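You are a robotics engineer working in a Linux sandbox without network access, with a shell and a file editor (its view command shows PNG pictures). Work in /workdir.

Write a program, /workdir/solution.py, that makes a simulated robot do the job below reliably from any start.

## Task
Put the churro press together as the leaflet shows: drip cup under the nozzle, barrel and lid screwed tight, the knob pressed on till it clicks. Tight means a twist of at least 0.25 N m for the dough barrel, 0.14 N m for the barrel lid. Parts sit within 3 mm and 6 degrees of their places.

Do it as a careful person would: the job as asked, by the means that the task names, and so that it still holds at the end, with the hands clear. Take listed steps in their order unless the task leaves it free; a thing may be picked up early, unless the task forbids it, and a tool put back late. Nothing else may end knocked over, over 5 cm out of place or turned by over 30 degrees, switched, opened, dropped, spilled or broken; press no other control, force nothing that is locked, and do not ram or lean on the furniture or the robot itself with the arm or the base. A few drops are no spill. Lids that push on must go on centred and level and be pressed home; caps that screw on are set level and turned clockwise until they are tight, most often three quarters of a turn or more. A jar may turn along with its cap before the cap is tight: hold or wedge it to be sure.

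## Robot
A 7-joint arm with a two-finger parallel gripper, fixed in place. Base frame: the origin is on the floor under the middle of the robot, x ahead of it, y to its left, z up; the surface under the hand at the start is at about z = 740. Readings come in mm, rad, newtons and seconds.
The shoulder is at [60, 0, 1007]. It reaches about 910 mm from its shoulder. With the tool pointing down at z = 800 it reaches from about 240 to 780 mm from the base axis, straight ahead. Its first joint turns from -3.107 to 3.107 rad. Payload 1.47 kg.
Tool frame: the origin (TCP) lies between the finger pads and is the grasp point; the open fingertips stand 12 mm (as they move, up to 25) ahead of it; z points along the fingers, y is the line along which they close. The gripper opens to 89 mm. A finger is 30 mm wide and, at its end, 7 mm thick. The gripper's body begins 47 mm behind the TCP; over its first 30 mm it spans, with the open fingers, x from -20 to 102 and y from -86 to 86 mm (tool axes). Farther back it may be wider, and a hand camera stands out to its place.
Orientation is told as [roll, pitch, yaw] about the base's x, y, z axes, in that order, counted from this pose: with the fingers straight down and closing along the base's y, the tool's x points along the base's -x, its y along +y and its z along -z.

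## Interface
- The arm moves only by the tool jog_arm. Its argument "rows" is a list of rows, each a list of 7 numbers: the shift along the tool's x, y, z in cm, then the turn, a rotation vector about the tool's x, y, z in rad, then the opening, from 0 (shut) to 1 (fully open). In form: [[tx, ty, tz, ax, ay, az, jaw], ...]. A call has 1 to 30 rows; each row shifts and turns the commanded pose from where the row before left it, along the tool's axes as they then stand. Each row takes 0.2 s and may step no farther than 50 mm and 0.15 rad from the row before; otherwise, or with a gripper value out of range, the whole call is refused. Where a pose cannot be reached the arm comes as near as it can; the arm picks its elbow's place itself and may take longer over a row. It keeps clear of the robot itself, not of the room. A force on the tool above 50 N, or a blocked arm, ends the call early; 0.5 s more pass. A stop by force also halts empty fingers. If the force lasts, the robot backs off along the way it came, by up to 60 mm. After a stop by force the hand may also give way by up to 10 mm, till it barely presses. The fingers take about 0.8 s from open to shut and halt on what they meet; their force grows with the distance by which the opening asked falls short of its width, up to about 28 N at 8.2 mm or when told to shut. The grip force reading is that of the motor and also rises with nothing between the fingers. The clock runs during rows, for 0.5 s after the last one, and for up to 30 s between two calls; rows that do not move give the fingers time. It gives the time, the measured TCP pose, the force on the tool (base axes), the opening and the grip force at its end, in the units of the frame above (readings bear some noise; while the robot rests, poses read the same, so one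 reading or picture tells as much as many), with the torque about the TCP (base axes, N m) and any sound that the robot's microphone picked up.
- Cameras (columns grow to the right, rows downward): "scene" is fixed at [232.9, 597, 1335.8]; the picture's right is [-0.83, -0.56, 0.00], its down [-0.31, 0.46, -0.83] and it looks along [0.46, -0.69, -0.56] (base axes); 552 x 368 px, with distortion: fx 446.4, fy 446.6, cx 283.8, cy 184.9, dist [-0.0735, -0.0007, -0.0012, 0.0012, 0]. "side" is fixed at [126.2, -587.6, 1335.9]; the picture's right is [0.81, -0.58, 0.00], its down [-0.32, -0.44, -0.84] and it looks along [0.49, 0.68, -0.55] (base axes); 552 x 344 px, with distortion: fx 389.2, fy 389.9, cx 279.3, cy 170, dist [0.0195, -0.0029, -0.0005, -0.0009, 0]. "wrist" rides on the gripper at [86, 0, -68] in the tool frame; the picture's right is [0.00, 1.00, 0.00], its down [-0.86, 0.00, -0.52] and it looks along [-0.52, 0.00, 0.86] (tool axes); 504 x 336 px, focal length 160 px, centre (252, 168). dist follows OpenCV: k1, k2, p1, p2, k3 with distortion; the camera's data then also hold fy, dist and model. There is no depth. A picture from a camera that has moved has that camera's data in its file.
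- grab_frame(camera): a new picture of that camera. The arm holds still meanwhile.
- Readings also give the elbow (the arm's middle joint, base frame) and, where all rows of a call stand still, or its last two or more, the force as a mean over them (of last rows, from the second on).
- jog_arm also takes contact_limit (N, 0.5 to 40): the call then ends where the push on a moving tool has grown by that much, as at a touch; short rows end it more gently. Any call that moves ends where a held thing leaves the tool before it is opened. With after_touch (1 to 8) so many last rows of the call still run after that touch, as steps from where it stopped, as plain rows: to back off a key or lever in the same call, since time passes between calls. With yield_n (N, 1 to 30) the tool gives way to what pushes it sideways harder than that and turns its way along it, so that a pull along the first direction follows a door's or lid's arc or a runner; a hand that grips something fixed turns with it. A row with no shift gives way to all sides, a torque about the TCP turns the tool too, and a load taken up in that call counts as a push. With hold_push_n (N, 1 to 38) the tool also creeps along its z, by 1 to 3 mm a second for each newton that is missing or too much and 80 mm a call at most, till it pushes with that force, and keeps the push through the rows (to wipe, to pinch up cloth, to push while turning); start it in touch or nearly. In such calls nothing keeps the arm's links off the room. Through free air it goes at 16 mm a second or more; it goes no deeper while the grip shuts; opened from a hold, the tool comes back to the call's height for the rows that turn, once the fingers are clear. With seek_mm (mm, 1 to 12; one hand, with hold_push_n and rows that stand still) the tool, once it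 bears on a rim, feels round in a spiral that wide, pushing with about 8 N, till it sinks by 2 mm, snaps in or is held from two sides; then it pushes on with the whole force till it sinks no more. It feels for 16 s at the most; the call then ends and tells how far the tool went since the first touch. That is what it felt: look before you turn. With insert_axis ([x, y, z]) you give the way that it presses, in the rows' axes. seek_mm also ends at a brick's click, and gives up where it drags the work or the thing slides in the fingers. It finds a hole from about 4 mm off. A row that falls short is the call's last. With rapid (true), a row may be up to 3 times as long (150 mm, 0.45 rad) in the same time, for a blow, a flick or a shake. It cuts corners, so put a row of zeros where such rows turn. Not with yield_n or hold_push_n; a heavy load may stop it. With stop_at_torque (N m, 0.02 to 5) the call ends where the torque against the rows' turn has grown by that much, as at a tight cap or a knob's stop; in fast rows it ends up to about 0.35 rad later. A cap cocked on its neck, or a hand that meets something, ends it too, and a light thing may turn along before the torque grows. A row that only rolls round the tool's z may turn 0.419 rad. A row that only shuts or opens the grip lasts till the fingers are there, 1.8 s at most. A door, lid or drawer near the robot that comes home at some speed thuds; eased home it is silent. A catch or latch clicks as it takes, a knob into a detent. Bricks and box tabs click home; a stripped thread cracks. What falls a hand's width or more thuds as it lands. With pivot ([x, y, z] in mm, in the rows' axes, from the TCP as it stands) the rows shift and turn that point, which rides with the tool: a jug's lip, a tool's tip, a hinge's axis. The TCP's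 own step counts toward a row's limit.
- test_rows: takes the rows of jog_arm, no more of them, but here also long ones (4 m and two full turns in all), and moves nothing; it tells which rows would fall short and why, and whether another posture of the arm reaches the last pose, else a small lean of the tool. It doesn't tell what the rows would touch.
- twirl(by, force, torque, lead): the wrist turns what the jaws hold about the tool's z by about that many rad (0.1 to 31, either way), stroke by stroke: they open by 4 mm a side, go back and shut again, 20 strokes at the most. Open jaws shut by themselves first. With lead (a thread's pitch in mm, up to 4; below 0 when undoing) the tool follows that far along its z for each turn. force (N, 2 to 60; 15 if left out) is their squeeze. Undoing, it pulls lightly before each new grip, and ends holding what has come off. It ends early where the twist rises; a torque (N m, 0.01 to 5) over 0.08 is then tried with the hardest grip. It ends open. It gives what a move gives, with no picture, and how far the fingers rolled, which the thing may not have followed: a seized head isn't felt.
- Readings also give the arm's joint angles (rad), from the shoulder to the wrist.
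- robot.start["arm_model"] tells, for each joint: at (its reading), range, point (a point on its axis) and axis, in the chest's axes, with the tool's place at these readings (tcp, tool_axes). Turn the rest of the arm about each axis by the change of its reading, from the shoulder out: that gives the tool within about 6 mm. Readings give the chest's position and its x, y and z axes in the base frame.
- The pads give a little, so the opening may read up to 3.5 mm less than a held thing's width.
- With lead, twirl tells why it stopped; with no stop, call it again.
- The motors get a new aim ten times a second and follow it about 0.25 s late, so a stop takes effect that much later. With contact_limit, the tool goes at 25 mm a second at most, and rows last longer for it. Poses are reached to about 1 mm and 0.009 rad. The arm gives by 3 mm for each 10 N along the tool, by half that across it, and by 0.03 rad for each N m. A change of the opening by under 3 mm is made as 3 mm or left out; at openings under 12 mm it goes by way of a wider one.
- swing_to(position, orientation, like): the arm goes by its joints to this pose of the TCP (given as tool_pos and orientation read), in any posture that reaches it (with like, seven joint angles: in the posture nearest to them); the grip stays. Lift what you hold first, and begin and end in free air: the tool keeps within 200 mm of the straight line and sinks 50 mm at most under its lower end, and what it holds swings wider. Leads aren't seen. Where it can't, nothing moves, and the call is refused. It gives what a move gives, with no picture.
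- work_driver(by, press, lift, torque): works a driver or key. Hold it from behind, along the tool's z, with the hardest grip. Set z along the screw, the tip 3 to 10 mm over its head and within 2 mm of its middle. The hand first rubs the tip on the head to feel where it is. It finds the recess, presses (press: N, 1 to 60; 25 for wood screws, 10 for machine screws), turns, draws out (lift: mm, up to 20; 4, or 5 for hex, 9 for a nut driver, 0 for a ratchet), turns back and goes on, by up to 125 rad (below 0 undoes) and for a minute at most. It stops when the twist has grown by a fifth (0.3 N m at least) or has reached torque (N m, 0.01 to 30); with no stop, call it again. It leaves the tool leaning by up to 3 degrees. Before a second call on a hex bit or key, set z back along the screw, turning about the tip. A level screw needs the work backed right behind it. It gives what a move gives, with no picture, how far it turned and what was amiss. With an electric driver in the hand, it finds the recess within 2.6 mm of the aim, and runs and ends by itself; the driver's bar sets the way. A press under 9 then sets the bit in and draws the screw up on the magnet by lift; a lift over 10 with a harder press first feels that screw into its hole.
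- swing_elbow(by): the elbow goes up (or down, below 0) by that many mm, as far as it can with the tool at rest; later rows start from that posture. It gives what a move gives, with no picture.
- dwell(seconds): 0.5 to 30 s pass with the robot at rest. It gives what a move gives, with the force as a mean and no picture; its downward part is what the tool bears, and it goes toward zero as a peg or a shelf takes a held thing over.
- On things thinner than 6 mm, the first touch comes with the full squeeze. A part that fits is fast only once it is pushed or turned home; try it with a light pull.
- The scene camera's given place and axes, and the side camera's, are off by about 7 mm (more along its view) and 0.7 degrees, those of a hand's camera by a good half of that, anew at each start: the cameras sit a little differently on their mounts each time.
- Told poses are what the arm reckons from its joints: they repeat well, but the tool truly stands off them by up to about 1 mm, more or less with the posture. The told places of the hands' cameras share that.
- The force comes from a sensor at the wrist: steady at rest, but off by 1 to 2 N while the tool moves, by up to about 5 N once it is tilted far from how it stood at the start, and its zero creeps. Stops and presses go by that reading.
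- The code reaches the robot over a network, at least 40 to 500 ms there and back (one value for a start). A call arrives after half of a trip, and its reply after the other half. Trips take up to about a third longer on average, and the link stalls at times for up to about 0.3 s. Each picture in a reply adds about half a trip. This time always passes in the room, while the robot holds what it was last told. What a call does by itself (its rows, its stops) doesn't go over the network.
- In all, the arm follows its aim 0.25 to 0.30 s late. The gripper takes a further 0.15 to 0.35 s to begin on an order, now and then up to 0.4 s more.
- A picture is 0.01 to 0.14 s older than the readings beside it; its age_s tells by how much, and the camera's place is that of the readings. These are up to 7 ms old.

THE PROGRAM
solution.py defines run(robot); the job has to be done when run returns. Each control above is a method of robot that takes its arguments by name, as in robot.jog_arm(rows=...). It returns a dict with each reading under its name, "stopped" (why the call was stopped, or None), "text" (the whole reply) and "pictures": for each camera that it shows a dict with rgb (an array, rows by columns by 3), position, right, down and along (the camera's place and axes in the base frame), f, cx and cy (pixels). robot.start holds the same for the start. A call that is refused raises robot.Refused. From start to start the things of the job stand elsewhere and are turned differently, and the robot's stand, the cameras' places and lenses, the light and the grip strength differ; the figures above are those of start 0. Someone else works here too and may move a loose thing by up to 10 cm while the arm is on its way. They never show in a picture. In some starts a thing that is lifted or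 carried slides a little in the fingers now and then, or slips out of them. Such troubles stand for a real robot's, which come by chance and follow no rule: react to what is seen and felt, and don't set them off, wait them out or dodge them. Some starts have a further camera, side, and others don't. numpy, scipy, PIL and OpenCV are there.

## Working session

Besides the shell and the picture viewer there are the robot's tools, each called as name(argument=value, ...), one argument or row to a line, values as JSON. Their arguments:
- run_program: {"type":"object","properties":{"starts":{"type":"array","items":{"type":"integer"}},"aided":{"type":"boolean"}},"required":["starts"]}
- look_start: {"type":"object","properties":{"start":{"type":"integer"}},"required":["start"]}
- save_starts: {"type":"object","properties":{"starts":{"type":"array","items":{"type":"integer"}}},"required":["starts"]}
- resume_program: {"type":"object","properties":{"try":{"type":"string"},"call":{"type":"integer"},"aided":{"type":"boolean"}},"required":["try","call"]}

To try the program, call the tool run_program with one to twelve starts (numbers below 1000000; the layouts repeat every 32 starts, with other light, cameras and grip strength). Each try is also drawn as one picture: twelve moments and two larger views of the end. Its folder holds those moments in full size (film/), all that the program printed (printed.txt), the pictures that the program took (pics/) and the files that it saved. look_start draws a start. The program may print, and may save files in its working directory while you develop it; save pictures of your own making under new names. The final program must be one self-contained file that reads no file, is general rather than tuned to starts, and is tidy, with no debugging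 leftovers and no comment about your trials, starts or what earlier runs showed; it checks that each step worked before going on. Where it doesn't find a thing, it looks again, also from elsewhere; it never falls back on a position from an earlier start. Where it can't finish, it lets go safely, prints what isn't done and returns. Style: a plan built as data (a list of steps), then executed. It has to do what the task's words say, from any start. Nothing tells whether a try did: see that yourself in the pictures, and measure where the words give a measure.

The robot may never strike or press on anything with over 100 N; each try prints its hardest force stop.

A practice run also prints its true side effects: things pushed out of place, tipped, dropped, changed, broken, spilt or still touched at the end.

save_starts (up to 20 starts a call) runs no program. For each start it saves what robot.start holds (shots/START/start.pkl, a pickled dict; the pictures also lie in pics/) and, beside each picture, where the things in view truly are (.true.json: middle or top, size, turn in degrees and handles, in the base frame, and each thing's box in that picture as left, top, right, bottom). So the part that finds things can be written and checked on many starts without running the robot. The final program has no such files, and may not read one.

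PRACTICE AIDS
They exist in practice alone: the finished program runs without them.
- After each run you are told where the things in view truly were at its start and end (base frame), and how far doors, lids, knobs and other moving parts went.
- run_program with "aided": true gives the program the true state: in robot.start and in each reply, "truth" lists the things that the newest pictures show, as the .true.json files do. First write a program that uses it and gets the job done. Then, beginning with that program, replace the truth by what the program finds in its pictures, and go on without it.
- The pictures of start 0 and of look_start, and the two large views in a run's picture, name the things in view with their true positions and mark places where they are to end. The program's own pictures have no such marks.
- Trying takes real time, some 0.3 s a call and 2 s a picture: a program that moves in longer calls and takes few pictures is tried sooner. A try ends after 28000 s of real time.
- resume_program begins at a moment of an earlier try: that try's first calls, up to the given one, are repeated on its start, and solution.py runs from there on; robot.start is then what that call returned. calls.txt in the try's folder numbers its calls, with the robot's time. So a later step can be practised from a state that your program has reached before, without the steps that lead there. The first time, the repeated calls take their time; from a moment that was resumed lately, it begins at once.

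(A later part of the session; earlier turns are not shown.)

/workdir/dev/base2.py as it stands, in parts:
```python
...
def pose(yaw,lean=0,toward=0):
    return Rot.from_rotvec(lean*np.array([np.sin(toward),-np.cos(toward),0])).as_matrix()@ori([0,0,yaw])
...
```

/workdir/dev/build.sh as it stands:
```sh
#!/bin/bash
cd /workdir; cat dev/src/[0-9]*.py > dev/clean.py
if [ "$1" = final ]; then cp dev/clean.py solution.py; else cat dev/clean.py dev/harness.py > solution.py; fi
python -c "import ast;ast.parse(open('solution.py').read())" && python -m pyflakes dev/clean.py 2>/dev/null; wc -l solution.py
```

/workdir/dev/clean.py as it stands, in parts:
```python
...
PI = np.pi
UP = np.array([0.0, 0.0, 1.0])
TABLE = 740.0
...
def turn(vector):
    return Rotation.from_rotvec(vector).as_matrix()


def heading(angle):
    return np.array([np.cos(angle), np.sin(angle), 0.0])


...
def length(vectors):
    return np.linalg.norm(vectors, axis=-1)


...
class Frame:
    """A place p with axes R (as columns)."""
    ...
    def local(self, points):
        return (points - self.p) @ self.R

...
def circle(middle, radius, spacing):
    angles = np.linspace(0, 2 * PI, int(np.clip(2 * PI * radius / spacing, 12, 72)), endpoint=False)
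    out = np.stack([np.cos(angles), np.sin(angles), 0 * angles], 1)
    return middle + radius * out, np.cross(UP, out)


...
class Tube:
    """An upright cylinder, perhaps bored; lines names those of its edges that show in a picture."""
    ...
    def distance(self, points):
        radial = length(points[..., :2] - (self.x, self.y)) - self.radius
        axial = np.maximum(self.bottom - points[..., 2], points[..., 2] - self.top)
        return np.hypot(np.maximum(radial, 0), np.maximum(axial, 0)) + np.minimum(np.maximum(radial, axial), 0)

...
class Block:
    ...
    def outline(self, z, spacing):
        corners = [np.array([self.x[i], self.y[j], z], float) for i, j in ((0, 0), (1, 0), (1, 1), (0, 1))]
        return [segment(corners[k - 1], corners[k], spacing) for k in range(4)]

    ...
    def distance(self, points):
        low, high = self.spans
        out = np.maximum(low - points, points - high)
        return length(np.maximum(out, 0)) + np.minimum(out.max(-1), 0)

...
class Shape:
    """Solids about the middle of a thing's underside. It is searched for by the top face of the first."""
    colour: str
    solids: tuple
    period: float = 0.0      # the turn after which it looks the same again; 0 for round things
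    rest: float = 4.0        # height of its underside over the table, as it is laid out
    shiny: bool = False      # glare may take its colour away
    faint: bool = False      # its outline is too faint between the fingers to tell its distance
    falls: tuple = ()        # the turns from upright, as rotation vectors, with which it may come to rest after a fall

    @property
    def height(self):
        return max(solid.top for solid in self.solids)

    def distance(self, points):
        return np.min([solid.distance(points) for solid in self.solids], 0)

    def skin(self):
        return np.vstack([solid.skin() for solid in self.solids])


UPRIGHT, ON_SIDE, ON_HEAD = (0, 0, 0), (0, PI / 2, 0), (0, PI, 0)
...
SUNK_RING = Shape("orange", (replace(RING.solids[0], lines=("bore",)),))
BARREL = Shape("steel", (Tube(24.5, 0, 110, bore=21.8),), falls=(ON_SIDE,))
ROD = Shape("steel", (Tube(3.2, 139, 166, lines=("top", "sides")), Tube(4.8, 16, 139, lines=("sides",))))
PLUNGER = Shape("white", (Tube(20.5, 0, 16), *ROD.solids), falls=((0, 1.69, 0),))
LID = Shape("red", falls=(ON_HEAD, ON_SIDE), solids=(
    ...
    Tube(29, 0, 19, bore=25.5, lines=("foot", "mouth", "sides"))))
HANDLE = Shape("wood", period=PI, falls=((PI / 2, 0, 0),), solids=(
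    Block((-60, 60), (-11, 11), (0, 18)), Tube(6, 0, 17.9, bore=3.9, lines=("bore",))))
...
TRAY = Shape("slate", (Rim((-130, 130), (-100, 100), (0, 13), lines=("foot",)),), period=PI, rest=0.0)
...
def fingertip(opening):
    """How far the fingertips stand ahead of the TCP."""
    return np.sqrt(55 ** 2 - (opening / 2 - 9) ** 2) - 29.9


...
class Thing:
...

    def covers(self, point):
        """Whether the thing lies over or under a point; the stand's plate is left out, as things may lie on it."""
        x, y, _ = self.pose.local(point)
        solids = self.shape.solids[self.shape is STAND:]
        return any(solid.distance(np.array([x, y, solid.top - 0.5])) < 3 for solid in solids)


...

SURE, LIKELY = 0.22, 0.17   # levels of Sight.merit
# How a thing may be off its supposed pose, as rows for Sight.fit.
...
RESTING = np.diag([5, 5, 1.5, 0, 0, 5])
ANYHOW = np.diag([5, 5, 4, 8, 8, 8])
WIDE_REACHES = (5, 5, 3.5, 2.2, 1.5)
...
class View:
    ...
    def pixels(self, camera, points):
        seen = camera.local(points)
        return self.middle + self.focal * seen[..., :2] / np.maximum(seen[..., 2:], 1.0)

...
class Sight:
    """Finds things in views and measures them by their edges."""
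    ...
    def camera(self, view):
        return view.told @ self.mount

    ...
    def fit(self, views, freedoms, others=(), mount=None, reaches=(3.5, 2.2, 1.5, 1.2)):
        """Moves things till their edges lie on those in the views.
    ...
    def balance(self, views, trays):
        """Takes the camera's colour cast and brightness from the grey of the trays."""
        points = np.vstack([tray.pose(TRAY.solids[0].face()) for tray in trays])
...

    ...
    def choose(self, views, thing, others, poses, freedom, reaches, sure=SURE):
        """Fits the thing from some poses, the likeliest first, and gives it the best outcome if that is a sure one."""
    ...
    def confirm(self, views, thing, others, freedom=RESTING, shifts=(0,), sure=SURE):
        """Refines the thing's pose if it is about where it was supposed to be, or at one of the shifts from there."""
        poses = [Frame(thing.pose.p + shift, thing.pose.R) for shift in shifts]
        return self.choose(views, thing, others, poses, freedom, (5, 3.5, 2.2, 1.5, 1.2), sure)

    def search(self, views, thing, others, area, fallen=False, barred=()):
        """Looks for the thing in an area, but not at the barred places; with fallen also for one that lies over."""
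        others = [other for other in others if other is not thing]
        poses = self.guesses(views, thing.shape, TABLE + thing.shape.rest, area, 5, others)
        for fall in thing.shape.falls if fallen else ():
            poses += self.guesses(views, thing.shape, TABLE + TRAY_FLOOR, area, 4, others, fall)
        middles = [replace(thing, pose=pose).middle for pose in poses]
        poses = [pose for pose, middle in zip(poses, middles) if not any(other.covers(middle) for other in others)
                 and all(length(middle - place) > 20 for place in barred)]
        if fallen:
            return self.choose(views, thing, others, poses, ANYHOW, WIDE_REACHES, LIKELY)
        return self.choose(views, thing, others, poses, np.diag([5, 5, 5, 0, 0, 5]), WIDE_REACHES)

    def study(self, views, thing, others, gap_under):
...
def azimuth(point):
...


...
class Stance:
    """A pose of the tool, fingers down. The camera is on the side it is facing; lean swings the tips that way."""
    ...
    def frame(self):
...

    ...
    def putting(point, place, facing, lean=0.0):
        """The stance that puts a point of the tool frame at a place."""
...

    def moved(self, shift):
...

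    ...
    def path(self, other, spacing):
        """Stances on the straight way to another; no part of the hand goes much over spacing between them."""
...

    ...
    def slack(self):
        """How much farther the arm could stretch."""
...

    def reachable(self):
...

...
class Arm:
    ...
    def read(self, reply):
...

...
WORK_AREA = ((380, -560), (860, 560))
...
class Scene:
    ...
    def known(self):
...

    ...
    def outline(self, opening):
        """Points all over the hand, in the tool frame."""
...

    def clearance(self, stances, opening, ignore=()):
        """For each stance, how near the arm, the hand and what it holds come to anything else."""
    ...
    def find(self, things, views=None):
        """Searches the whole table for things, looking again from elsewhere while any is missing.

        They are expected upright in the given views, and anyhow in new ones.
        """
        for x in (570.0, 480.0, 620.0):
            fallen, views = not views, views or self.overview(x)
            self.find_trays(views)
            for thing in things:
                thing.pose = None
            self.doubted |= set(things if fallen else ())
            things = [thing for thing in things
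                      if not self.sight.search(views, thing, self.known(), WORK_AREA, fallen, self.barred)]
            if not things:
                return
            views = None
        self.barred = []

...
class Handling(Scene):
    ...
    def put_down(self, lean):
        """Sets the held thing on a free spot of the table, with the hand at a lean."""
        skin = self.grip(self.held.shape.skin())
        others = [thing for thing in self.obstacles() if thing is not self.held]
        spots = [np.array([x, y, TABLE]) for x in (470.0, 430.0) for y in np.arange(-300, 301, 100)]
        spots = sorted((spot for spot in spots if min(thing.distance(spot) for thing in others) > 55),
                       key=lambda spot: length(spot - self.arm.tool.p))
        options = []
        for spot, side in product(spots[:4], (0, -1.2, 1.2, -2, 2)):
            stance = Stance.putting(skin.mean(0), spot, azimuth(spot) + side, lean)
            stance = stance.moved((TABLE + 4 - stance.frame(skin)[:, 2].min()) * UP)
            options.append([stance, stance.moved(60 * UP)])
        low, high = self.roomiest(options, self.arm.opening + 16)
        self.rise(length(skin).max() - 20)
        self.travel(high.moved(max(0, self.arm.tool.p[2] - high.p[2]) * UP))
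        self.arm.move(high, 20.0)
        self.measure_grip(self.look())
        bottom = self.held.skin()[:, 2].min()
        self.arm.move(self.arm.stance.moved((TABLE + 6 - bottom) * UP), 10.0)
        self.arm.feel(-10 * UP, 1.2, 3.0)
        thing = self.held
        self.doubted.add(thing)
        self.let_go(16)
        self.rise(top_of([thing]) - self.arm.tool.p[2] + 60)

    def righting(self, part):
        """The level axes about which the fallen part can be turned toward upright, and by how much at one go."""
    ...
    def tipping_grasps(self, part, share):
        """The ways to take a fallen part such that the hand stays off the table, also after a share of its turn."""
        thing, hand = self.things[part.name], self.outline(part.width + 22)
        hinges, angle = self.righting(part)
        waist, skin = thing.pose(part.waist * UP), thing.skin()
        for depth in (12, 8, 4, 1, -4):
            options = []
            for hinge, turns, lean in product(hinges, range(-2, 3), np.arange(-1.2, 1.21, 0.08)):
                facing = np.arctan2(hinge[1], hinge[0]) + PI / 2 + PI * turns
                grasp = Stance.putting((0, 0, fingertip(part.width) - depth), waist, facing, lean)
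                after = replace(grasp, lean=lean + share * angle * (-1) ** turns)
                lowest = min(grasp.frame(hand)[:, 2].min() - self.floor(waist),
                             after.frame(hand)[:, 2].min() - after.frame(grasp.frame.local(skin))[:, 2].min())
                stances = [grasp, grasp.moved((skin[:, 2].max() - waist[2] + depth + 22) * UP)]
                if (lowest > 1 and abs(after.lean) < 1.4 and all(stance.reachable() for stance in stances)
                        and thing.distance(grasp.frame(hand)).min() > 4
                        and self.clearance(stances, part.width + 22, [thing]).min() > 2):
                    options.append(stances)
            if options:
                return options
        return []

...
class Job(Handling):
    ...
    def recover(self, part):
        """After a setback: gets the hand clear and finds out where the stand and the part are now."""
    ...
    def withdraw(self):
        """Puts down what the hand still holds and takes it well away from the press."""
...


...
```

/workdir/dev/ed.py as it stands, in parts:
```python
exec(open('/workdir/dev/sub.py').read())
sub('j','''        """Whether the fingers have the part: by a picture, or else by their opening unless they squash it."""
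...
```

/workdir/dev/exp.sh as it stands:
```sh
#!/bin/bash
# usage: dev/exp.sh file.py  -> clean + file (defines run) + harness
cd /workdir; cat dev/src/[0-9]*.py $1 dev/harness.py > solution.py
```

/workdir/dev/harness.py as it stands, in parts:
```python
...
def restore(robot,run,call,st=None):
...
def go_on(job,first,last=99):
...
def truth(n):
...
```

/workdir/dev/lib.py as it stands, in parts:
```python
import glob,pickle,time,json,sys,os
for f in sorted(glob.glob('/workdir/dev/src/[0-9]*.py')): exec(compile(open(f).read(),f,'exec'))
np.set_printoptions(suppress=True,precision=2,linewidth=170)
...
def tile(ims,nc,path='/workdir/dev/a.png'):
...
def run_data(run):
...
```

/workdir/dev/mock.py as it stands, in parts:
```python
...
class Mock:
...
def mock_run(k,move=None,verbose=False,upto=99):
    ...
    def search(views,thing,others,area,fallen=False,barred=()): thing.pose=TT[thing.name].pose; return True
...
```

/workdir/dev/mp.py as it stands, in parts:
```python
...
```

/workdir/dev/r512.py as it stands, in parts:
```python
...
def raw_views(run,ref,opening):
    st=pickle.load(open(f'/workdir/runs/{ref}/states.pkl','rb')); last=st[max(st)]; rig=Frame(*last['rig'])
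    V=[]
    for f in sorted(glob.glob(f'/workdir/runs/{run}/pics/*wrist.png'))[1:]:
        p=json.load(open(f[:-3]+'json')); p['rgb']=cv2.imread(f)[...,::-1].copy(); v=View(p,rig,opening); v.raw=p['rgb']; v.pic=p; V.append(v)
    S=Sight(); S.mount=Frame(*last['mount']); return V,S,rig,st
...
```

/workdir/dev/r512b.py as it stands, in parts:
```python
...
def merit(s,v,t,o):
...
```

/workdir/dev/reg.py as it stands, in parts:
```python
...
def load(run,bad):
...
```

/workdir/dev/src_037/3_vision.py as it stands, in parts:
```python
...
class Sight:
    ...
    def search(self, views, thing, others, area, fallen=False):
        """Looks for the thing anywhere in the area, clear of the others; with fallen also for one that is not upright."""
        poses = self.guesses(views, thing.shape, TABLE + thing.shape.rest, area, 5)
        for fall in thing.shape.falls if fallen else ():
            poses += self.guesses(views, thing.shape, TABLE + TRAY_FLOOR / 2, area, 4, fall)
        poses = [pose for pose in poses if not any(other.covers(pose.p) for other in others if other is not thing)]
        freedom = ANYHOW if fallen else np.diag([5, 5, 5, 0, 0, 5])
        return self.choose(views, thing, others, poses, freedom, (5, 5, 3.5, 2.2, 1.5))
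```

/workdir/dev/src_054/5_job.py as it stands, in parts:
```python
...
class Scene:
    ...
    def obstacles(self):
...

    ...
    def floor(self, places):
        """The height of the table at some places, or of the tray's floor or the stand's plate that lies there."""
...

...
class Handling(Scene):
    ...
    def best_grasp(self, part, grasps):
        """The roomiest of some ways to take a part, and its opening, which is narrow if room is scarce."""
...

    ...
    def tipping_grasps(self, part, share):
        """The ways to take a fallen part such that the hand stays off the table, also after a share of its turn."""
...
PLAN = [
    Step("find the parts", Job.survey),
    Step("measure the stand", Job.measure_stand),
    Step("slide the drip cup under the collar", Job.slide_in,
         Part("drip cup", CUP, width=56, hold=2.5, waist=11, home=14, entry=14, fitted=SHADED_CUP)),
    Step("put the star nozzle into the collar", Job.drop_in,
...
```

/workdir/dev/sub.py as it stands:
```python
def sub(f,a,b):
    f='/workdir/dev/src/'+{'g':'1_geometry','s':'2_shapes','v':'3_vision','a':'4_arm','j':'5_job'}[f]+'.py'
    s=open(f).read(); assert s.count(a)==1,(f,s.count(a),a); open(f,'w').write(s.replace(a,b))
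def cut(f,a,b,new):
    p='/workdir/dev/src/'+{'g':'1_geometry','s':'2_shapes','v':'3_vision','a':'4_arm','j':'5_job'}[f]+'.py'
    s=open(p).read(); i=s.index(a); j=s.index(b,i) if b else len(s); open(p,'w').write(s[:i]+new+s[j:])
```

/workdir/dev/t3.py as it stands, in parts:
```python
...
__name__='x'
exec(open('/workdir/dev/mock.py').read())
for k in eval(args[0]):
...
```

```bash
cd /workdir; grep -n twirl runs/055_start517/calls.txt; python dev/mp.py 055_start517 'range(46,66)' 4 0.7; cat dev/e3.py | head -60; cat dev/mock.py | head -70
```

```text
161:161 354.8 s twirl
242:242 567.9 s twirl
80 80

import os
def run(robot):
    j=Job(robot,PARTS.values()); a=j.arm; go_on(j,0,1); j.measured=True; seed=int(j.stand.pose.p[0]*7+j.stand.pose.p[1]*3); rng=np.random.default_rng(seed)
    names=NAMES[seed%len(NAMES)]
    for n in names:
        P=PARTS[n]; t=j.things[P.name]; _say('@@@@',n)
        try:
            j.pick(P,[0.0,0.12,.24]); home=t.pose.p.copy(); h=rng.uniform(60,115)
            j.rise(h); a.move(replace(a.stance,lean=a.stance.lean+rng.choice([-1,1])*rng.uniform(.35,.6)).drawn_in()); a.grip(a.opening+14); a.grip(0)
            robot.dwell(seconds=2); robot.grab_frame(camera='scene'); fell=truth(n); c0=robot.n
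        except Setback as e: print(n,'setup',e); a.grip(WIDE); j.held=None; j.recover(P); continue
        for k in range(2):
            try:
                j.recover(P); j.pick(P,[0.0,0.12,.24]); j.look(); break
            except (Setback,robot.Refused) as e: print('  ',e)
        print(n,f'h{h+25:.0f} call',c0,'fell',*fell,'->',truth(n)[1],'held' if j.held else 'NOT HELD',_err(t)[:19] if j.held else '',robot.n-c0,'calls')
        if j.held:
            try:
                j.travel(j.carrying(np.r_[home[:2],TABLE+P.shape.rest+8],a.stance.facing)); a.feel(-12*UP,1.5,3); j.let_go(14); j.rise(P.shape.height)
            except Setback as e: print('back',e); return
        else: a.grip(WIDE)
NAMES=[('nozzle','knob','barrel'),('knob','handle','plunger'),('lid','nozzle','barrel'),('knob','cup','plunger')]
# kinematic stand-in: checks the planning on all layouts, with true poses in place of vision
exec(open('/workdir/dev/lib.py').read())
def layout(s):
    T={}
    for f in glob.glob(f'/workdir/shots/{s}/pics/*.true.json'):
        for t in json.load(open(f))['things']: T[t['name']]=t
    return T
def complete(s):
    T=layout(s)
    for n,t in layout(s+32).items(): T.setdefault(n,t)
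    for tray,part,off in (('grey spares tray','cross handle',(-15,0,0)),('grey parts tray','dough barrel',(-60,-40,0))):
        t=T[part]; T.setdefault(tray,{'name':tray,'yaw':t['yaw'],'centre':Frame.upright(t['centre'],np.radians(t['yaw']+90))(off)})
    T.setdefault('churro press leaflet',{'name':'l','yaw':-90,'centre':[900,(T['grey spares tray']['centre'][1]+T['grey parts tray']['centre'][1])/2+30,873]})
    return T
class Mock:
    Refused=RuntimeError
    def __init__(s,k):
        s.start=pickle.load(open(f'/workdir/shots/{k}/start.pkl','rb')); s.T=toolof(s.start); s.rig=s.T.inverse()@camera_frame(s.start['pictures']['wrist']); s.o=88.7; s.n=0; s.width=0; s.t=0; s.f=0; s.slack=99
    def rep(s,**k):
        s.n+=1; f=np.arctan2(s.T.R[0,1],-s.T.R[1,1]); s.f+=wrap(f-s.f); az=azimuth(s.T.p)
        return {'tool_pos':s.T.p.tolist(),'orientation':Rotation.from_matrix(s.T.R@np.diag([-1.,1,-1])).as_euler('xyz').tolist(),'opening':s.o,'joint angles':[az,0,0,0,0,0,az-s.f],'wrist_force':[0,0,0],'text':'heard: snap' if s.o<1 else '','stopped':None,**k}
    def swing_to(s,position,**k): s.T=Stance(np.array(position),0).frame; return s.rep()
    def jog_arm(s,rows,**k):
        for r in rows:
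            assert length(np.array(r[:3]))<=5 and length(np.array(r[3:6]))<=.15 and 0<=r[6]<=1,r
            s.T=s.T@Frame(np.array(r[:3])*10,turn(np.array(r[3:6]))); s.o=max(r[6]*88.7,s.width); s.t+=.2; s.f+=wrap(np.arctan2(s.T.R[0,1],-s.T.R[1,1])-s.f)
        s.t+=.8
        if getattr(s,'touch',0) and 'contact_limit' in k and s.o<1: return s.rep(stopped='as much as was asked')
        return s.rep()
    def twirl(s,**k): s.o=74; return s.rep(stopped='torque')
    def grab_frame(s,camera):
        c=s.T@s.rig; return {'pictures':{'wrist':{'rgb':np.zeros((336,504,3),'u1'),'position':c.p,'right':c.R[:,0],'down':c.R[:,1],'along':c.R[:,2],'f':160,'cx':252,'cy':168}}}
def mock_run(k,move=None,verbose=False,upto=99):
    T=complete(k); TT=true_things(T.values()); TT['stand']=TT.pop('press stand'); r=Mock(k); notes=[]
    if move: move(TT)
    job=Job(r,[s.part for s in PLAN if s.part]); S=job.sight
    def search(views,thing,others,area,fallen=False,barred=()): thing.pose=TT[thing.name].pose; return True
    def guesses(views,shape,*a):
        if shape is TRAY: return [Frame.upright((*t['centre'][:2],740),np.radians(t['yaw']+90)) for n,t in T.items() if 'tray' in n]
        t=T['churro press leaflet']; y=np.radians(t['yaw']+90); return [Frame.upright(np.r_[t['centre'][:2],740]-98*heading(y),y)]
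    S.search=search; S.guesses=guesses; S.balance=S.blot=lambda *a:None; S.study=lambda *a:True; S.confirm=lambda *a,**k:True; S.fit=lambda *a,**k:None; S.find_mount=lambda v:None; S.merit=lambda *a:1; S.support=lambda *a:1
    ro=job.roomiest; cur=['']
    def roomiest(options,opening,ignore=(),facing=0.0,least=1.):
        st=ro(options,opening,ignore,facing,least); c=job.clearance(st,opening,ignore).min()
        if len(st)==2 and ignore:
            r.width=66 if job.stand in ignore else [p.part.width for p in PLAN if p.part and p.part.name==ignore[0].name][0]
            if job.stand not in ignore and ignore[0].shape is RING: r.width=0
        if c<12: notes.append(f"{cur[0]}:{'pick' if len(st)==2 else 'at'} c{c:.0f} o{opening:.0f} l{st[0].lean:.2f}")
        return st
    job.roomiest=roomiest; lg=job.let_go
    def let_go(*a,**k): lg(*a,**k); r.width=0
    job.let_go=let_go
    gr=job.arm.grip
    def grip(o):
        if o>0 and r.width==66: r.width=0
        gr(o)
    job.arm.grip=grip
    for step in PLAN[:upto]:
        cur[0]=step.part.name.split()[-1] if step.part else step.what.split()[0]
        try:
            r.touch=step.skill is Job.snap_on
            step.skill(job,*[step.part]*bool(step.part))
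            if step.skill is Job.slide_in: notes.append(f"slid{length(job.stand.pose.p-TT['stand'].pose.p):.0f} {(job.cup_style(step.part) or [0,[0]])[1][-1]}")
        except Setback as e: notes.append(f'FAIL {step.what}: {e}'); break
    else:
        if upto==99: job.withdraw()
    return job,r,list(dict.fromkeys(notes))
if __name__=='__main__':
    for k in eval(sys.argv[1]):
        t0=time.time()
```

View /workdir/dev/a.png

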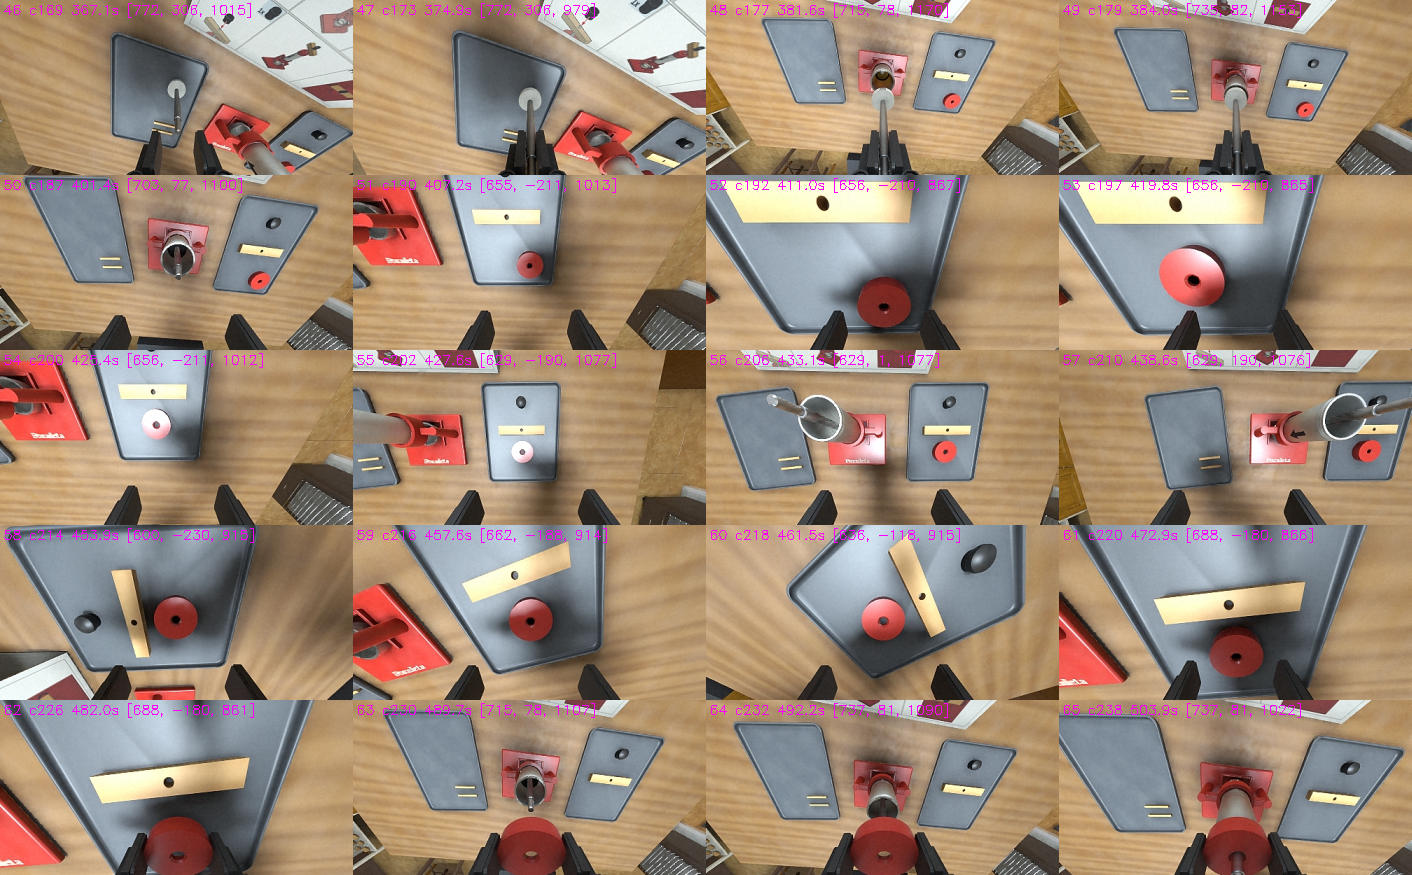

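```bash
cd /workdir; cat > /tmp/ed1.py <<'EOF'
exec(open('/workdir/dev/sub.py').read())
sub('s','''    falls: tuple = ()        # the turns''','''    axis: tuple = None       # the way that it is long, if it is
    falls: tuple = ()        # the turns''')
sub('s','BARREL = Shape("steel", (Tube(24.5, 0, 110, bore=21.8),), falls=(ON_SIDE,))','BARREL = Shape("steel", (Tube(24.5, 0, 110, bore=21.8),), axis=(0, 0, 1), falls=(ON_SIDE,))')
sub('s','*ROD.solids), falls=((0, 1.69, 0),))','*ROD.solids), axis=(0, 0, 1), falls=((0, 1.69, 0),))')
sub('s','HANDLE = Shape("wood", period=PI, falls','HANDLE = Shape("wood", period=PI, axis=(1, 0, 0), falls')
sub('s','''    def covers(self, point):''','''    def lengthwise(self):
        """Shifts along a long thing that lies flat, which leave its long edges where they are."""
        axis = self.pose.R @ (self.shape.axis or UP * 0)
        return [way * axis for way in range(-50, 51, 10) if way and length(axis[:2]) > 0.8]

    def covers(self, point):''')
sub('v','SURE, LIKELY = 0.22, 0.17   # levels of Sight.merit','PLAIN, SURE, LIKELY = 0.45, 0.22, 0.17    # levels of Sight.merit')
sub('v','''thing.pose.R) for shift in shifts]''','''thing.pose.R) for shift in (*shifts, *thing.lengthwise())]''')
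sub('v','def search(self, views, thing, others, area, fallen=False, barred=()):','def search(self, views, thing, others, area, fallen=False, sure=SURE, barred=()):')
sub('v','''        if fallen:
            return self.choose(views, thing, others, poses, ANYHOW, WIDE_REACHES, LIKELY)
        return self.choose(views, thing, others, poses, np.diag([5, 5, 5, 0, 0, 5]), WIDE_REACHES)
''','''        freedom = ANYHOW if fallen else np.diag([5, 5, 5, 0, 0, 5])
        return self.choose(views, thing, others, poses, freedom, WIDE_REACHES, sure)
''')
sub('j','''        They are expected upright in the given views, and anyhow in new ones.
''','''        They are expected upright in the given views, and anyhow in new ones. Those that plainly stand
        upright are taken first, so that no other is mistaken for them.
''')
sub('j','''            things = [thing for thing in things
                      if not self.sight.search(views, thing, self.known(), WORK_AREA, fallen, self.barred)]
''','''            for terms in ((False, PLAIN), (fallen, LIKELY if fallen else SURE)):
                things = [thing for thing in things
                          if not self.sight.search(views, thing, self.known(), WORK_AREA, *terms, self.barred)]
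''')
cut('j','''        waist, skin = thing.pose(part.waist * UP), thing.skin()''','''            options = []
            for hinge, turns''','''        waists = [thing.pose((part.waist + way) * UP) for way in (0, -25, 25, 50)
                  if not way or 25 < part.waist + way < part.shape.height - 25]
        skin = thing.skin()
        for depth, waist in product((12, 8, 4, 1, -4), waists):
''')
EOF
python /tmp/ed1.py; sed -i 's/def search(views,thing,others,area,fallen=False,barred=())/def search(views,thing,others,area,*a)/' dev/mock.py; dev/build.sh
cat > dev/len.py <<'EOF'
exec(open('/workdir/dev/lib.py').read())
import collections
rows=[]
for d in sorted(glob.glob('/workdir/runs/0[45]*')):
    run=d.split('/')[-1]
    if run[:3] not in sys.argv[1].split(',') or not os.path.exists(d+'/fits.pkl'): continue
    V,F=run_data(run); st=pickle.load(open(d+'/states.pkl','rb')); last=st[max(st)]
    trays=[Thing('tray',TRAY,Frame(*e)) for e in st[sorted(st)[12]]['trays']]
    for f in F:
        if f['name']!='cross handle' or f['kind']!='confirm' or not f['ok']: continue
        S=f['S']; S.balance(V[:3],trays); t=f['T'][f['name']]; o=[x for x in f['T'].values() if x is not t]
        loc=f['views'][-1].tool.local(t.pose.p); kind='held' if length(loc)<36 else 'press' if t.pose.p[2]>900 else 'near' if length(loc)<80 else 'far'
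        ms=[]
        for sh in [0*UP,*t.lengthwise()]:
            g=replace(t,pose=Frame(t.pose.p+sh,t.pose.R)); S.fit(f['views'],{g:RESTING},o,reaches=(5,3.5,2.2,1.5,1.2))
            ms.append((S.merit(f['views'],g,o),(g.pose.p-t.pose.p)@t.pose.R[:,0]))
        true=ms[0][0]; fal=max([m for m in ms if abs(m[1])>3],default=(0,0)); rows.append((kind,true-fal[0],true,fal,run,f['k']))
for kind in ('far','near','held','press'):
    r=sorted([x for x in rows if x[0]==kind],key=lambda x:x[1]); print(kind,len(r),np.quantile([x[1] for x in r],[0,.1,.5,1]),[(x[4],x[5],round(x[2],2),round(x[3][0],2),round(x[3][1])) for x in r[:4]])
EOF
(python dev/len.py 043,045,056 > /tmp/l1.txt &  python dev/len.py 051,053,044 > /tmp/l2.txt; wait); cat /tmp/l1.txt /tmp/l2.txt
```

```text
1973 solution.py
far 166 [0.15 0.19 0.24 0.31] [('056_start514', 38, np.float64(0.77), np.float64(0.61), 7), ('056_start514', 6, np.float64(0.78), np.float64(0.63), -8), ('043_start22', 45, np.float64(0.76), np.float64(0.59), 4), ('045_start101', 45, np.float64(0.72), np.float64(0.55), 7)]
near 17 [0.2  0.2  0.23 0.27] [('043_start20', 46, np.float64(0.72), np.float64(0.53), -11), ('056_start514', 46, np.float64(0.76), np.float64(0.56), -9), ('056_start512', 54, np.float64(0.77), np.float64(0.57), -9), ('043_start21', 50, np.float64(0.76), np.float64(0.55), -10)]
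held 51 [0.13 0.19 0.28 0.36] [('045_start96', 47, np.float64(0.64), np.float64(0.51), -6), ('043_start21', 53, np.float64(0.69), np.float64(0.54), -7), ('045_start101', 49, np.float64(0.58), np.float64(0.42), 21), ('056_start512', 55, np.float64(0.67), np.float64(0.48), -7)]
press 17 [0.14 0.15 0.16 0.2 ] [('045_start101', 50, np.float64(0.55), np.float64(0.4), -9), ('043_start19', 63, np.float64(0.6), np.float64(0.45), -8), ('043_start20', 50, np.float64(0.61), np.float64(0.46), 12), ('045_start97', 68, np.float64(0.68), np.float64(0.53), -9)]
far 74 [0.1  0.15 0.2  0.29] [('051_start287', 45, np.float64(0.6), np.float64(0.5), 11), ('051_start287', 38, np.float64(0.62), np.float64(0.49), 6), ('051_start239', 63, np.float64(0.61), np.float64(0.48), -8), ('051_start102', 41, np.float64(0.74), np.float64(0.61), 7)]
near 24 [0.14 0.16 0.23 0.26] [('051_start287', 55, np.float64(0.61), np.float64(0.47), -11), ('051_start206', 54, np.float64(0.68), np.float64(0.53), 9), ('051_start225', 46, np.float64(0.68), np.float64(0.53), -9), ('051_start239', 64, np.float64(0.64), np.float64(0.47), 13)]
held 71 [0.11 0.17 0.24 0.36] [('044_start30', 56, np.float64(0.54), np.float64(0.43), -6), ('051_start239', 67, np.float64(0.6), np.float64(0.48), 6), ('051_start225', 47, np.float64(0.59), np.float64(0.46), -6), ('044_start30', 58, np.float64(0.72), np.float64(0.57), -6)]
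press 23 [0.12 0.13 0.15 0.22] [('051_start225', 50, np.float64(0.54), np.float64(0.42), 11), ('044_start24', 56, np.float64(0.65), np.float64(0.52), 8), ('051_start239', 68, np.float64(0.52), np.float64(0.39), -10), ('044_start27', 50, np.float64(0.63), np.float64(0.49), 8)]
```

```bash
cd /workdir; cat > dev/top.py <<'EOF'
__name__='x'
exec(open('/workdir/dev/mock.py').read())
PARTS={s.part.name.split()[-1]:s.part for s in PLAN if s.part}
def lying(job,P,home,rng):
    t=job.things[P.name]; others=[o for o in job.obstacles() if o is not t]
    for _ in range(100):
        yaw=rng.uniform(0,2*PI); p=home+np.r_[rng.normal(0,30,2),0]+ (20 if P.shape is PLUNGER else 25)*heading(yaw); best=None
        for tilt in (np.arange(1.4,1.75,.02) if P.shape is PLUNGER else np.arange(1.44,1.72,.02)):
            t.pose=Frame(p,turn(yaw*UP)@turn((0,tilt,0))); 
            sk=t.pose(np.vstack([circle(z*UP,s.radius,3)[0] for s in P.shape.solids for z in np.arange(s.bottom,s.top+.1,4)]))
            fl=job.floor(sk)
            for tr in job.trays: fl=np.where(tr.distance(np.c_[sk[:,:2],np.full(len(sk),TABLE+5)])<=0,TABLE+12,fl)
            pose=Frame(p+(fl-sk[:,2]).max()*UP,t.pose.R); com=pose((45 if P.shape is PLUNGER else 55)*UP)[2]
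            if best is None or com<best[0]: best=com,pose
        t.pose=best[1]
        if min(o.distance(t.skin()).min() for o in others if o not in job.trays)>0: return yaw
rng=np.random.default_rng(int(sys.argv[3])); P=PARTS[sys.argv[1]]; res=[]; t0=time.time()
for k in eval(sys.argv[2]):
    job,r,_=mock_run(k,upto=[s.part for s in PLAN].index(P)); t=job.things[P.name]; home=t.pose.p.copy()
    for i in range(12):
        yaw=lying(job,P,home,rng); ok=[]
        for share in (1,0):
            try: job.best_grasp(P,lambda:job.tipping_grasps(P,share)); ok.append(share); break
            except Setback: pass
        res.append(ok[0] if ok else -1)
        if not ok: print('  none',k,t.pose.p,round(np.degrees(yaw)),round(t.pose.tilt,2))
print(P.name,{v:res.count(v) for v in (1,0,-1)},round(time.time()-t0))
EOF
(python dev/top.py plunger '[0,2,5,9,21,17]' 0 > /tmp/t1.txt & python dev/top.py barrel '[0,2,5,9,21,17]' 0 > /tmp/t2.txt; wait); cat /tmp/t1.txt /tmp/t2.txt
sed 's/for way in (0, -25, 25, 50)/for way in (0,)/' dev/src/5_job.py > /tmp/5_job.py; mkdir -p /tmp/old; cp dev/src/*.py /tmp/old/; cp /tmp/5_job.py /tmp/old/; sed 's#/workdir/dev/src/#/tmp/old/#' dev/lib.py > /tmp/lib.py; sed 's#/workdir/dev/lib.py#/tmp/lib.py#' dev/mock.py > /tmp/mock.py; sed 's#/workdir/dev/mock.py#/tmp/mock.py#' dev/top.py > /tmp/top.py
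(python /tmp/top.py plunger '[0,2,5,9,21,17]' 0 | tail -1 & python /tmp/top.py barrel '[0,2,5,9,21,17]' 0 | tail -1; wait)
```

```text
  none 0 [761.73 185.8  774.9 ] 30 1.74
  none 5 [718.92 298.98 766.39] 52 1.7
  none 9 [661.04   6.42 773.33] 189 1.74
  none 21 [735.52 318.27 766.05] 114 1.66
  none 17 [731.29 221.44 766.39] 46 1.7
plunger {1: 44, 0: 23, -1: 5} 161
  none 0 [728.59 269.93 782.77] 108 1.72
  none 2 [777.13 189.32 765.49] 5 1.58
  none 5 [689.78 419.95 765.49] 104 1.58
  none 9 [704.82 136.65 769.32] 311 1.48
  none 21 [755.84 291.77 775.84] 278 1.56
  none 21 [678.22 395.23 780.28] 115 1.72
  none 21 [817.58 363.37 765.49] 25 1.58
  none 21 [733.45 407.82 778.21] 114 1.7
  none 17 [753.62 266.6  778.06] 293 1.6
dough barrel {1: 33, 0: 30, -1: 9} 112
dough barrel {1: 33, 0: 30, -1: 9} 64
plunger {1: 38, 0: 29, -1: 5} 90
```

```bash
cd /workdir; cat > dev/top2.py <<'EOF'
__name__='x'
exec(open('/workdir/dev/mock.py').read())
import collections
PARTS={s.part.name.split()[-1]:s.part for s in PLAN if s.part}
cases=[('plunger',0,(761.73,185.8,774.9),30,1.74),('plunger',5,(718.92,298.98,766.39),52,1.7),('plunger',9,(661.04,6.42,773.33),189,1.74),('plunger',21,(735.52,318.27,766.05),114,1.66),('plunger',17,(731.29,221.44,766.39),46,1.7),('plunger',2,(735,142,765),45,1.69),
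('barrel',0,(728.59,269.93,782.77),108,1.72),('barrel',2,(777.13,189.32,765.49),5,1.58),('barrel',5,(689.78,419.95,765.49),104,1.58),('barrel',9,(704.82,136.65,769.32),311,1.48),('barrel',21,(755.84,291.77,775.84),278,1.56),('barrel',17,(753.62,266.6,778.06),293,1.6)]
for n,k,p,yaw,tilt in cases:
    P=PARTS[n]; job,r,_=mock_run(k,upto=[s.part for s in PLAN].index(P)); t=job.things[P.name]; t.pose=Frame(np.array(p,float),turn(np.radians(yaw)*UP)@turn((0,tilt,0)))
    hinges,angle=job.righting(P); hand=job.outline(P.width+22); skin=t.skin(); C=collections.Counter(); best=(-99,)
    for way,depth,turns,lean in product((0,-25,25),(12,8,4,1,-4),range(-2,3),np.arange(-1.2,1.21,.08)):
        waist=t.pose((P.waist+way)*UP); facing=np.arctan2(hinges[0][1],hinges[0][0])+PI/2+PI*turns
        g=Stance.putting((0,0,fingertip(P.width)-depth),waist,facing,lean); st=[g,g.moved((skin[:,2].max()-waist[2]+depth+22)*UP)]
        if abs(g.facing-azimuth(g.p))>2.3: continue
        low=g.frame(hand)[:,2].min()-job.floor(waist)
        why='reach' if not all(s.reachable() for s in st) else 'low' if low<=1 else 'self' if t.distance(g.frame(hand)).min()<=4 else 'clear' if job.clearance(st,P.width+22,[t]).min()<=2 else 'ok'
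        C[why]+=1; best=max(best,(round(min(s.slack() for s in st)),way,depth,round(lean,2),round(low),round(t.distance(g.frame(hand)).min())))
    print(n,k,p,yaw,dict(C),best,len(job.tipping_grasps(P,0)))
EOF
python dev/top2.py
```

```text
plunger 0 (761.73, 185.8, 774.9) 30 {'reach': 285, 'clear': 53, 'self': 127} (138, -25, -4, np.float64(1.2), 16, -2) 0
plunger 5 (718.92, 298.98, 766.39) 52 {'reach': 285, 'clear': 29, 'low': 48, 'ok': 19, 'self': 84} (134, -25, -4, np.float64(1.2), 5, -2) 1
plunger 9 (661.04, 6.42, 773.33) 189 {'reach': 112, 'clear': 207, 'self': 49, 'ok': 85, 'low': 12} (362, 25, -4, np.float64(0.96), 9, 11) 1
plunger 21 (735.52, 318.27, 766.05) 114 {'reach': 930} (-23, 25, 12, np.float64(0.56), -4, 11) 0
plunger 17 (731.29, 221.44, 766.39) 46 {'reach': 270, 'low': 70, 'clear': 43, 'ok': 6, 'self': 76} (150, -25, -4, np.float64(1.2), 5, -2) 1
plunger 2 (735, 142, 765) 45 {'reach': 255, 'clear': 46, 'low': 64, 'self': 80, 'ok': 20} (160, -25, -4, np.float64(1.2), 4, -3) 3
barrel 0 (728.59, 269.93, 782.77) 108 {'reach': 930} (4, 25, 12, np.float64(0.64), 16, 1) 0
barrel 2 (777.13, 189.32, 765.49) 5 {'reach': 293, 'clear': 102, 'self': 38, 'ok': 32} (125, -25, -4, np.float64(1.04), 17, 11) 2
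barrel 5 (689.78, 419.95, 765.49) 104 {'reach': 930} (5, -25, -4, np.float64(0.88), 19, 11) 0
barrel 9 (704.82, 136.65, 769.32) 311 {'reach': 406, 'clear': 340, 'self': 29, 'low': 77, 'ok': 78} (127, -25, -4, np.float64(1.04), 19, 11) 8
barrel 21 (755.84, 291.77, 775.84) 278 {'reach': 930} (-5, -25, 4, np.float64(0.72), 23, 10) 0
barrel 17 (753.62, 266.6, 778.06) 293 {'reach': 930} (-20, 25, 12, np.float64(0.64), 21, 7) 0
```

```bash
cd /workdir; cat > /tmp/ed2.py <<'EOF'
exec(open('/workdir/dev/sub.py').read())
sub('j','and self.clearance(stances, part.width + 22, [thing]).min() > 2):','and self.clearance(stances, part.width + 22, [thing]).min() > 4):')
EOF
python /tmp/ed2.py; (python dev/top.py plunger '[0,2,5,9,21,17]' 0 > /tmp/t1.txt & python dev/top.py barrel '[0,2,5,9,21,17]' 0 > /tmp/t2.txt; wait); cat /tmp/t1.txt /tmp/t2.txt
grep -l "turn_up dough barrel" runs/*/log.txt; grep -h "^barrel" runs/0{39,40,41,42}*/printed.txt
python - <<'EOF'
exec(open('/workdir/dev/lib.py').read())
import re
ims=[]
for run in [d.split('/')[2] for d in sorted(glob.glob('./runs/04[012]*/log.txt')) if 'turn_up dough barrel' in open(d).read()]+['056_start514']:
    V,F=run_data(run)
    for f in F:
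        if f['name']=='dough barrel' and (f['kind']=='study' or run[:3]=='056' and f['k'] in(3,4,5,12,20)):
            for v in f['views']:
                c=v.pixels(f['S'].camera(v),f['T'][f['name']].middle).astype(int); im=cv2.copyMakeBorder(v.raw[...,::-1],80,80,80,80,cv2.BORDER_CONSTANT)
                c=np.clip(c,0,(503,335)); ims.append(cv2.resize(im[c[1]+20:c[1]+140,c[0]+20:c[0]+140],None,fx=2.2,fy=2.2,interpolation=cv2.INTER_CUBIC))
print(len(ims)); tile(ims[:24],6)
EOF
```

```text
  none 0 [761.73 185.8  774.9 ] 30 1.74
  none 21 [735.52 318.27 766.05] 114 1.66
plunger {1: 44, 0: 26, -1: 2} 106
  none 0 [728.59 269.93 782.77] 108 1.72
  none 2 [766.29 180.69 776.33] 273 1.56
  none 5 [689.78 419.95 765.49] 104 1.58
  none 21 [755.84 291.77 775.84] 278 1.56
  none 21 [678.22 395.23 780.28] 115 1.72
  none 21 [817.58 363.37 765.49] 25 1.58
  none 21 [733.45 407.82 778.21] 114 1.7
  none 17 [753.62 266.6  778.06] 293 1.6
dough barrel {1: 33, 0: 31, -1: 8} 76
runs/030_start0/log.txt
runs/040_start0/log.txt
runs/040_start3/log.txt
barrel call 24 fell ([686.0, 104.0, 777.0], 101) -> ([423.0, 205.0, 820.0], 1) held err[ 0.2 -0.  -0.1] tr 63 calls
barrel call 24 fell ([646.0, 104.0, 769.0], 90) -> ([646.0, 104.0, 769.0], 90) NOT HELD  33 calls
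barrel setup there is no room for the hand
barrel setup the arm was stopped: stopped in row 5: the held thing left the tool; the commanded pose is now the measured one
barrel h36 call 156 fell [698.0, 353.0, 799.0] 0 -> 0 held err[-0.   0.4 -0.2] 27 calls
barrel h125 call 117 fell [722.0, 262.0, 799.0] 0 -> 0 held err[-0.2  0.3 -0.2] 25 calls
9
```

View /workdir/dev/a.png

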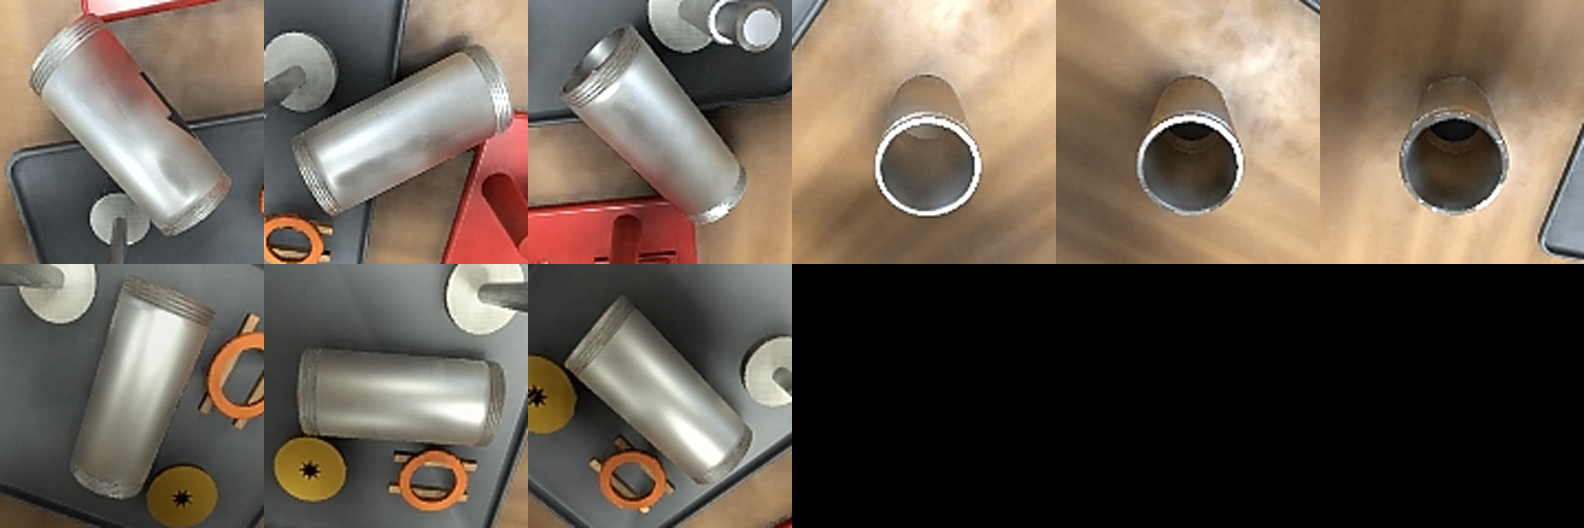

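```bash
cd /workdir; for r in 514 517 512; do grep -B1 "== present plunger" runs/056_start$r/log.txt | cut -c1-80; grep -B3 "== present plunger" runs/056_start$r/log.txt | grep -o "^#[0-9]*" | tail -1; done
python - <<'EOF'
import pickle
st=pickle.load(open('/workdir/runs/056_start514/states.pkl','rb')); print(min(k for k in st if 'dough barrel' in st[k]['mounted']))
EOF
cat > dev/e5.py <<'EOF'
def run(robot):
    st=_pk.load(open('/workdir/runs/056_start514/states.pkl','rb')); k=min(k for k in st if 'dough barrel' in st[k]['mounted'])
    j=restore(robot,'056_start514',k); j.things['plunger'].pose=None
    P=PARTS['plunger']; j.recover(P); go_on(j,6,7); print(truth('plunger')); j.withdraw()
EOF
dev/exp.sh dev/e5.py
```

```text
     confirm dough barrel ok 0.61/0.56 [698.8 -77.3 823.3] y-7.0 tilt1.6 d[ 2.4 
== present plunger
#128
     confirm dough barrel ok 0.62/0.51 [654.4  70.  822.9] y7.0 tilt1.1 d[ 2.3 -
== present plunger
#127
     confirm dough barrel ok 0.61/0.43 [654.5 -31.  822.7] y-3.2 tilt1.3 d[ 1.7 
== present plunger
#151
128
```

resume_program(
  try="055_start514",
  call=152,
  aided=true,
)

```text
start 514: the program ran to its end; ended at 412 s after 45 calls; force stops 0; side effects: none; picture: runs/057_start514/film.png
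truly, at the start (base frame, mm): press stand middle [679.0, -74.0, 787.0], turned -95.0 degrees; drip cup middle [572.0, -281.0, 753.0], turned -91.0 degrees; star nozzle middle [585.0, 205.0, 753.0], turned -90.0 degrees; sealing ring middle [585.0, 118.0, 755.0], turned -90.0 degrees; plunger middle [705.0, 115.0, 827.0], turned -90.0 degrees; cross handle middle [662.0, -328.0, 753.0], turned -91.0 degrees; dough barrel middle [705.0, 200.0, 799.0], turned -90.0 degrees; barrel lid middle [571.0, -368.0, 753.0], turned -91.0 degrees; top knob middle [729.0, -329.0, 756.0], turned -91.0 degrees; grey parts tray middle [645.0, 160.0, 746.0], turned -90.0 degrees
truly, at the end (base frame, mm): press stand middle [679.0, -74.0, 787.0], turned -95.0 degrees; drip cup middle [696.0, -76.0, 763.0], turned -39.0 degrees; star nozzle middle [696.0, -76.0, 809.0], turned 177.0 degrees; sealing ring middle [696.0, -77.0, 821.0], turned 175.0 degrees; plunger middle [796.0, 204.0, 755.0], turned -33.0 degrees; cross handle middle [662.0, -328.0, 753.0], turned -91.0 degrees; dough barrel middle [696.0, -76.0, 879.0], turned -131.0 degrees; barrel lid middle [571.0, -368.0, 753.0], turned -91.0 degrees; top knob middle [729.0, -329.0, 756.0], turned -91.0 degrees; grey parts tray middle [645.0, 160.0, 746.0], turned -90.0 degrees
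While trying to put the plunger into the barrel: the plunger slid in the fingers
While trying to put the plunger into the barrel: there is no room to take the plunger
While trying to put the plunger into the barrel: there is no room to take the plunger
While trying to put the plunger into the barrel: there is no room to take the plunger
While trying to put the plunger into the barrel: there is no room to take the plunger
While trying to put the plunger into the barrel: there is no room to take the plunger
gave up put the plunger into the barrel
([796.0, 204.0, 755.0], 98)
calls 45 pics 10 cpu 26
```

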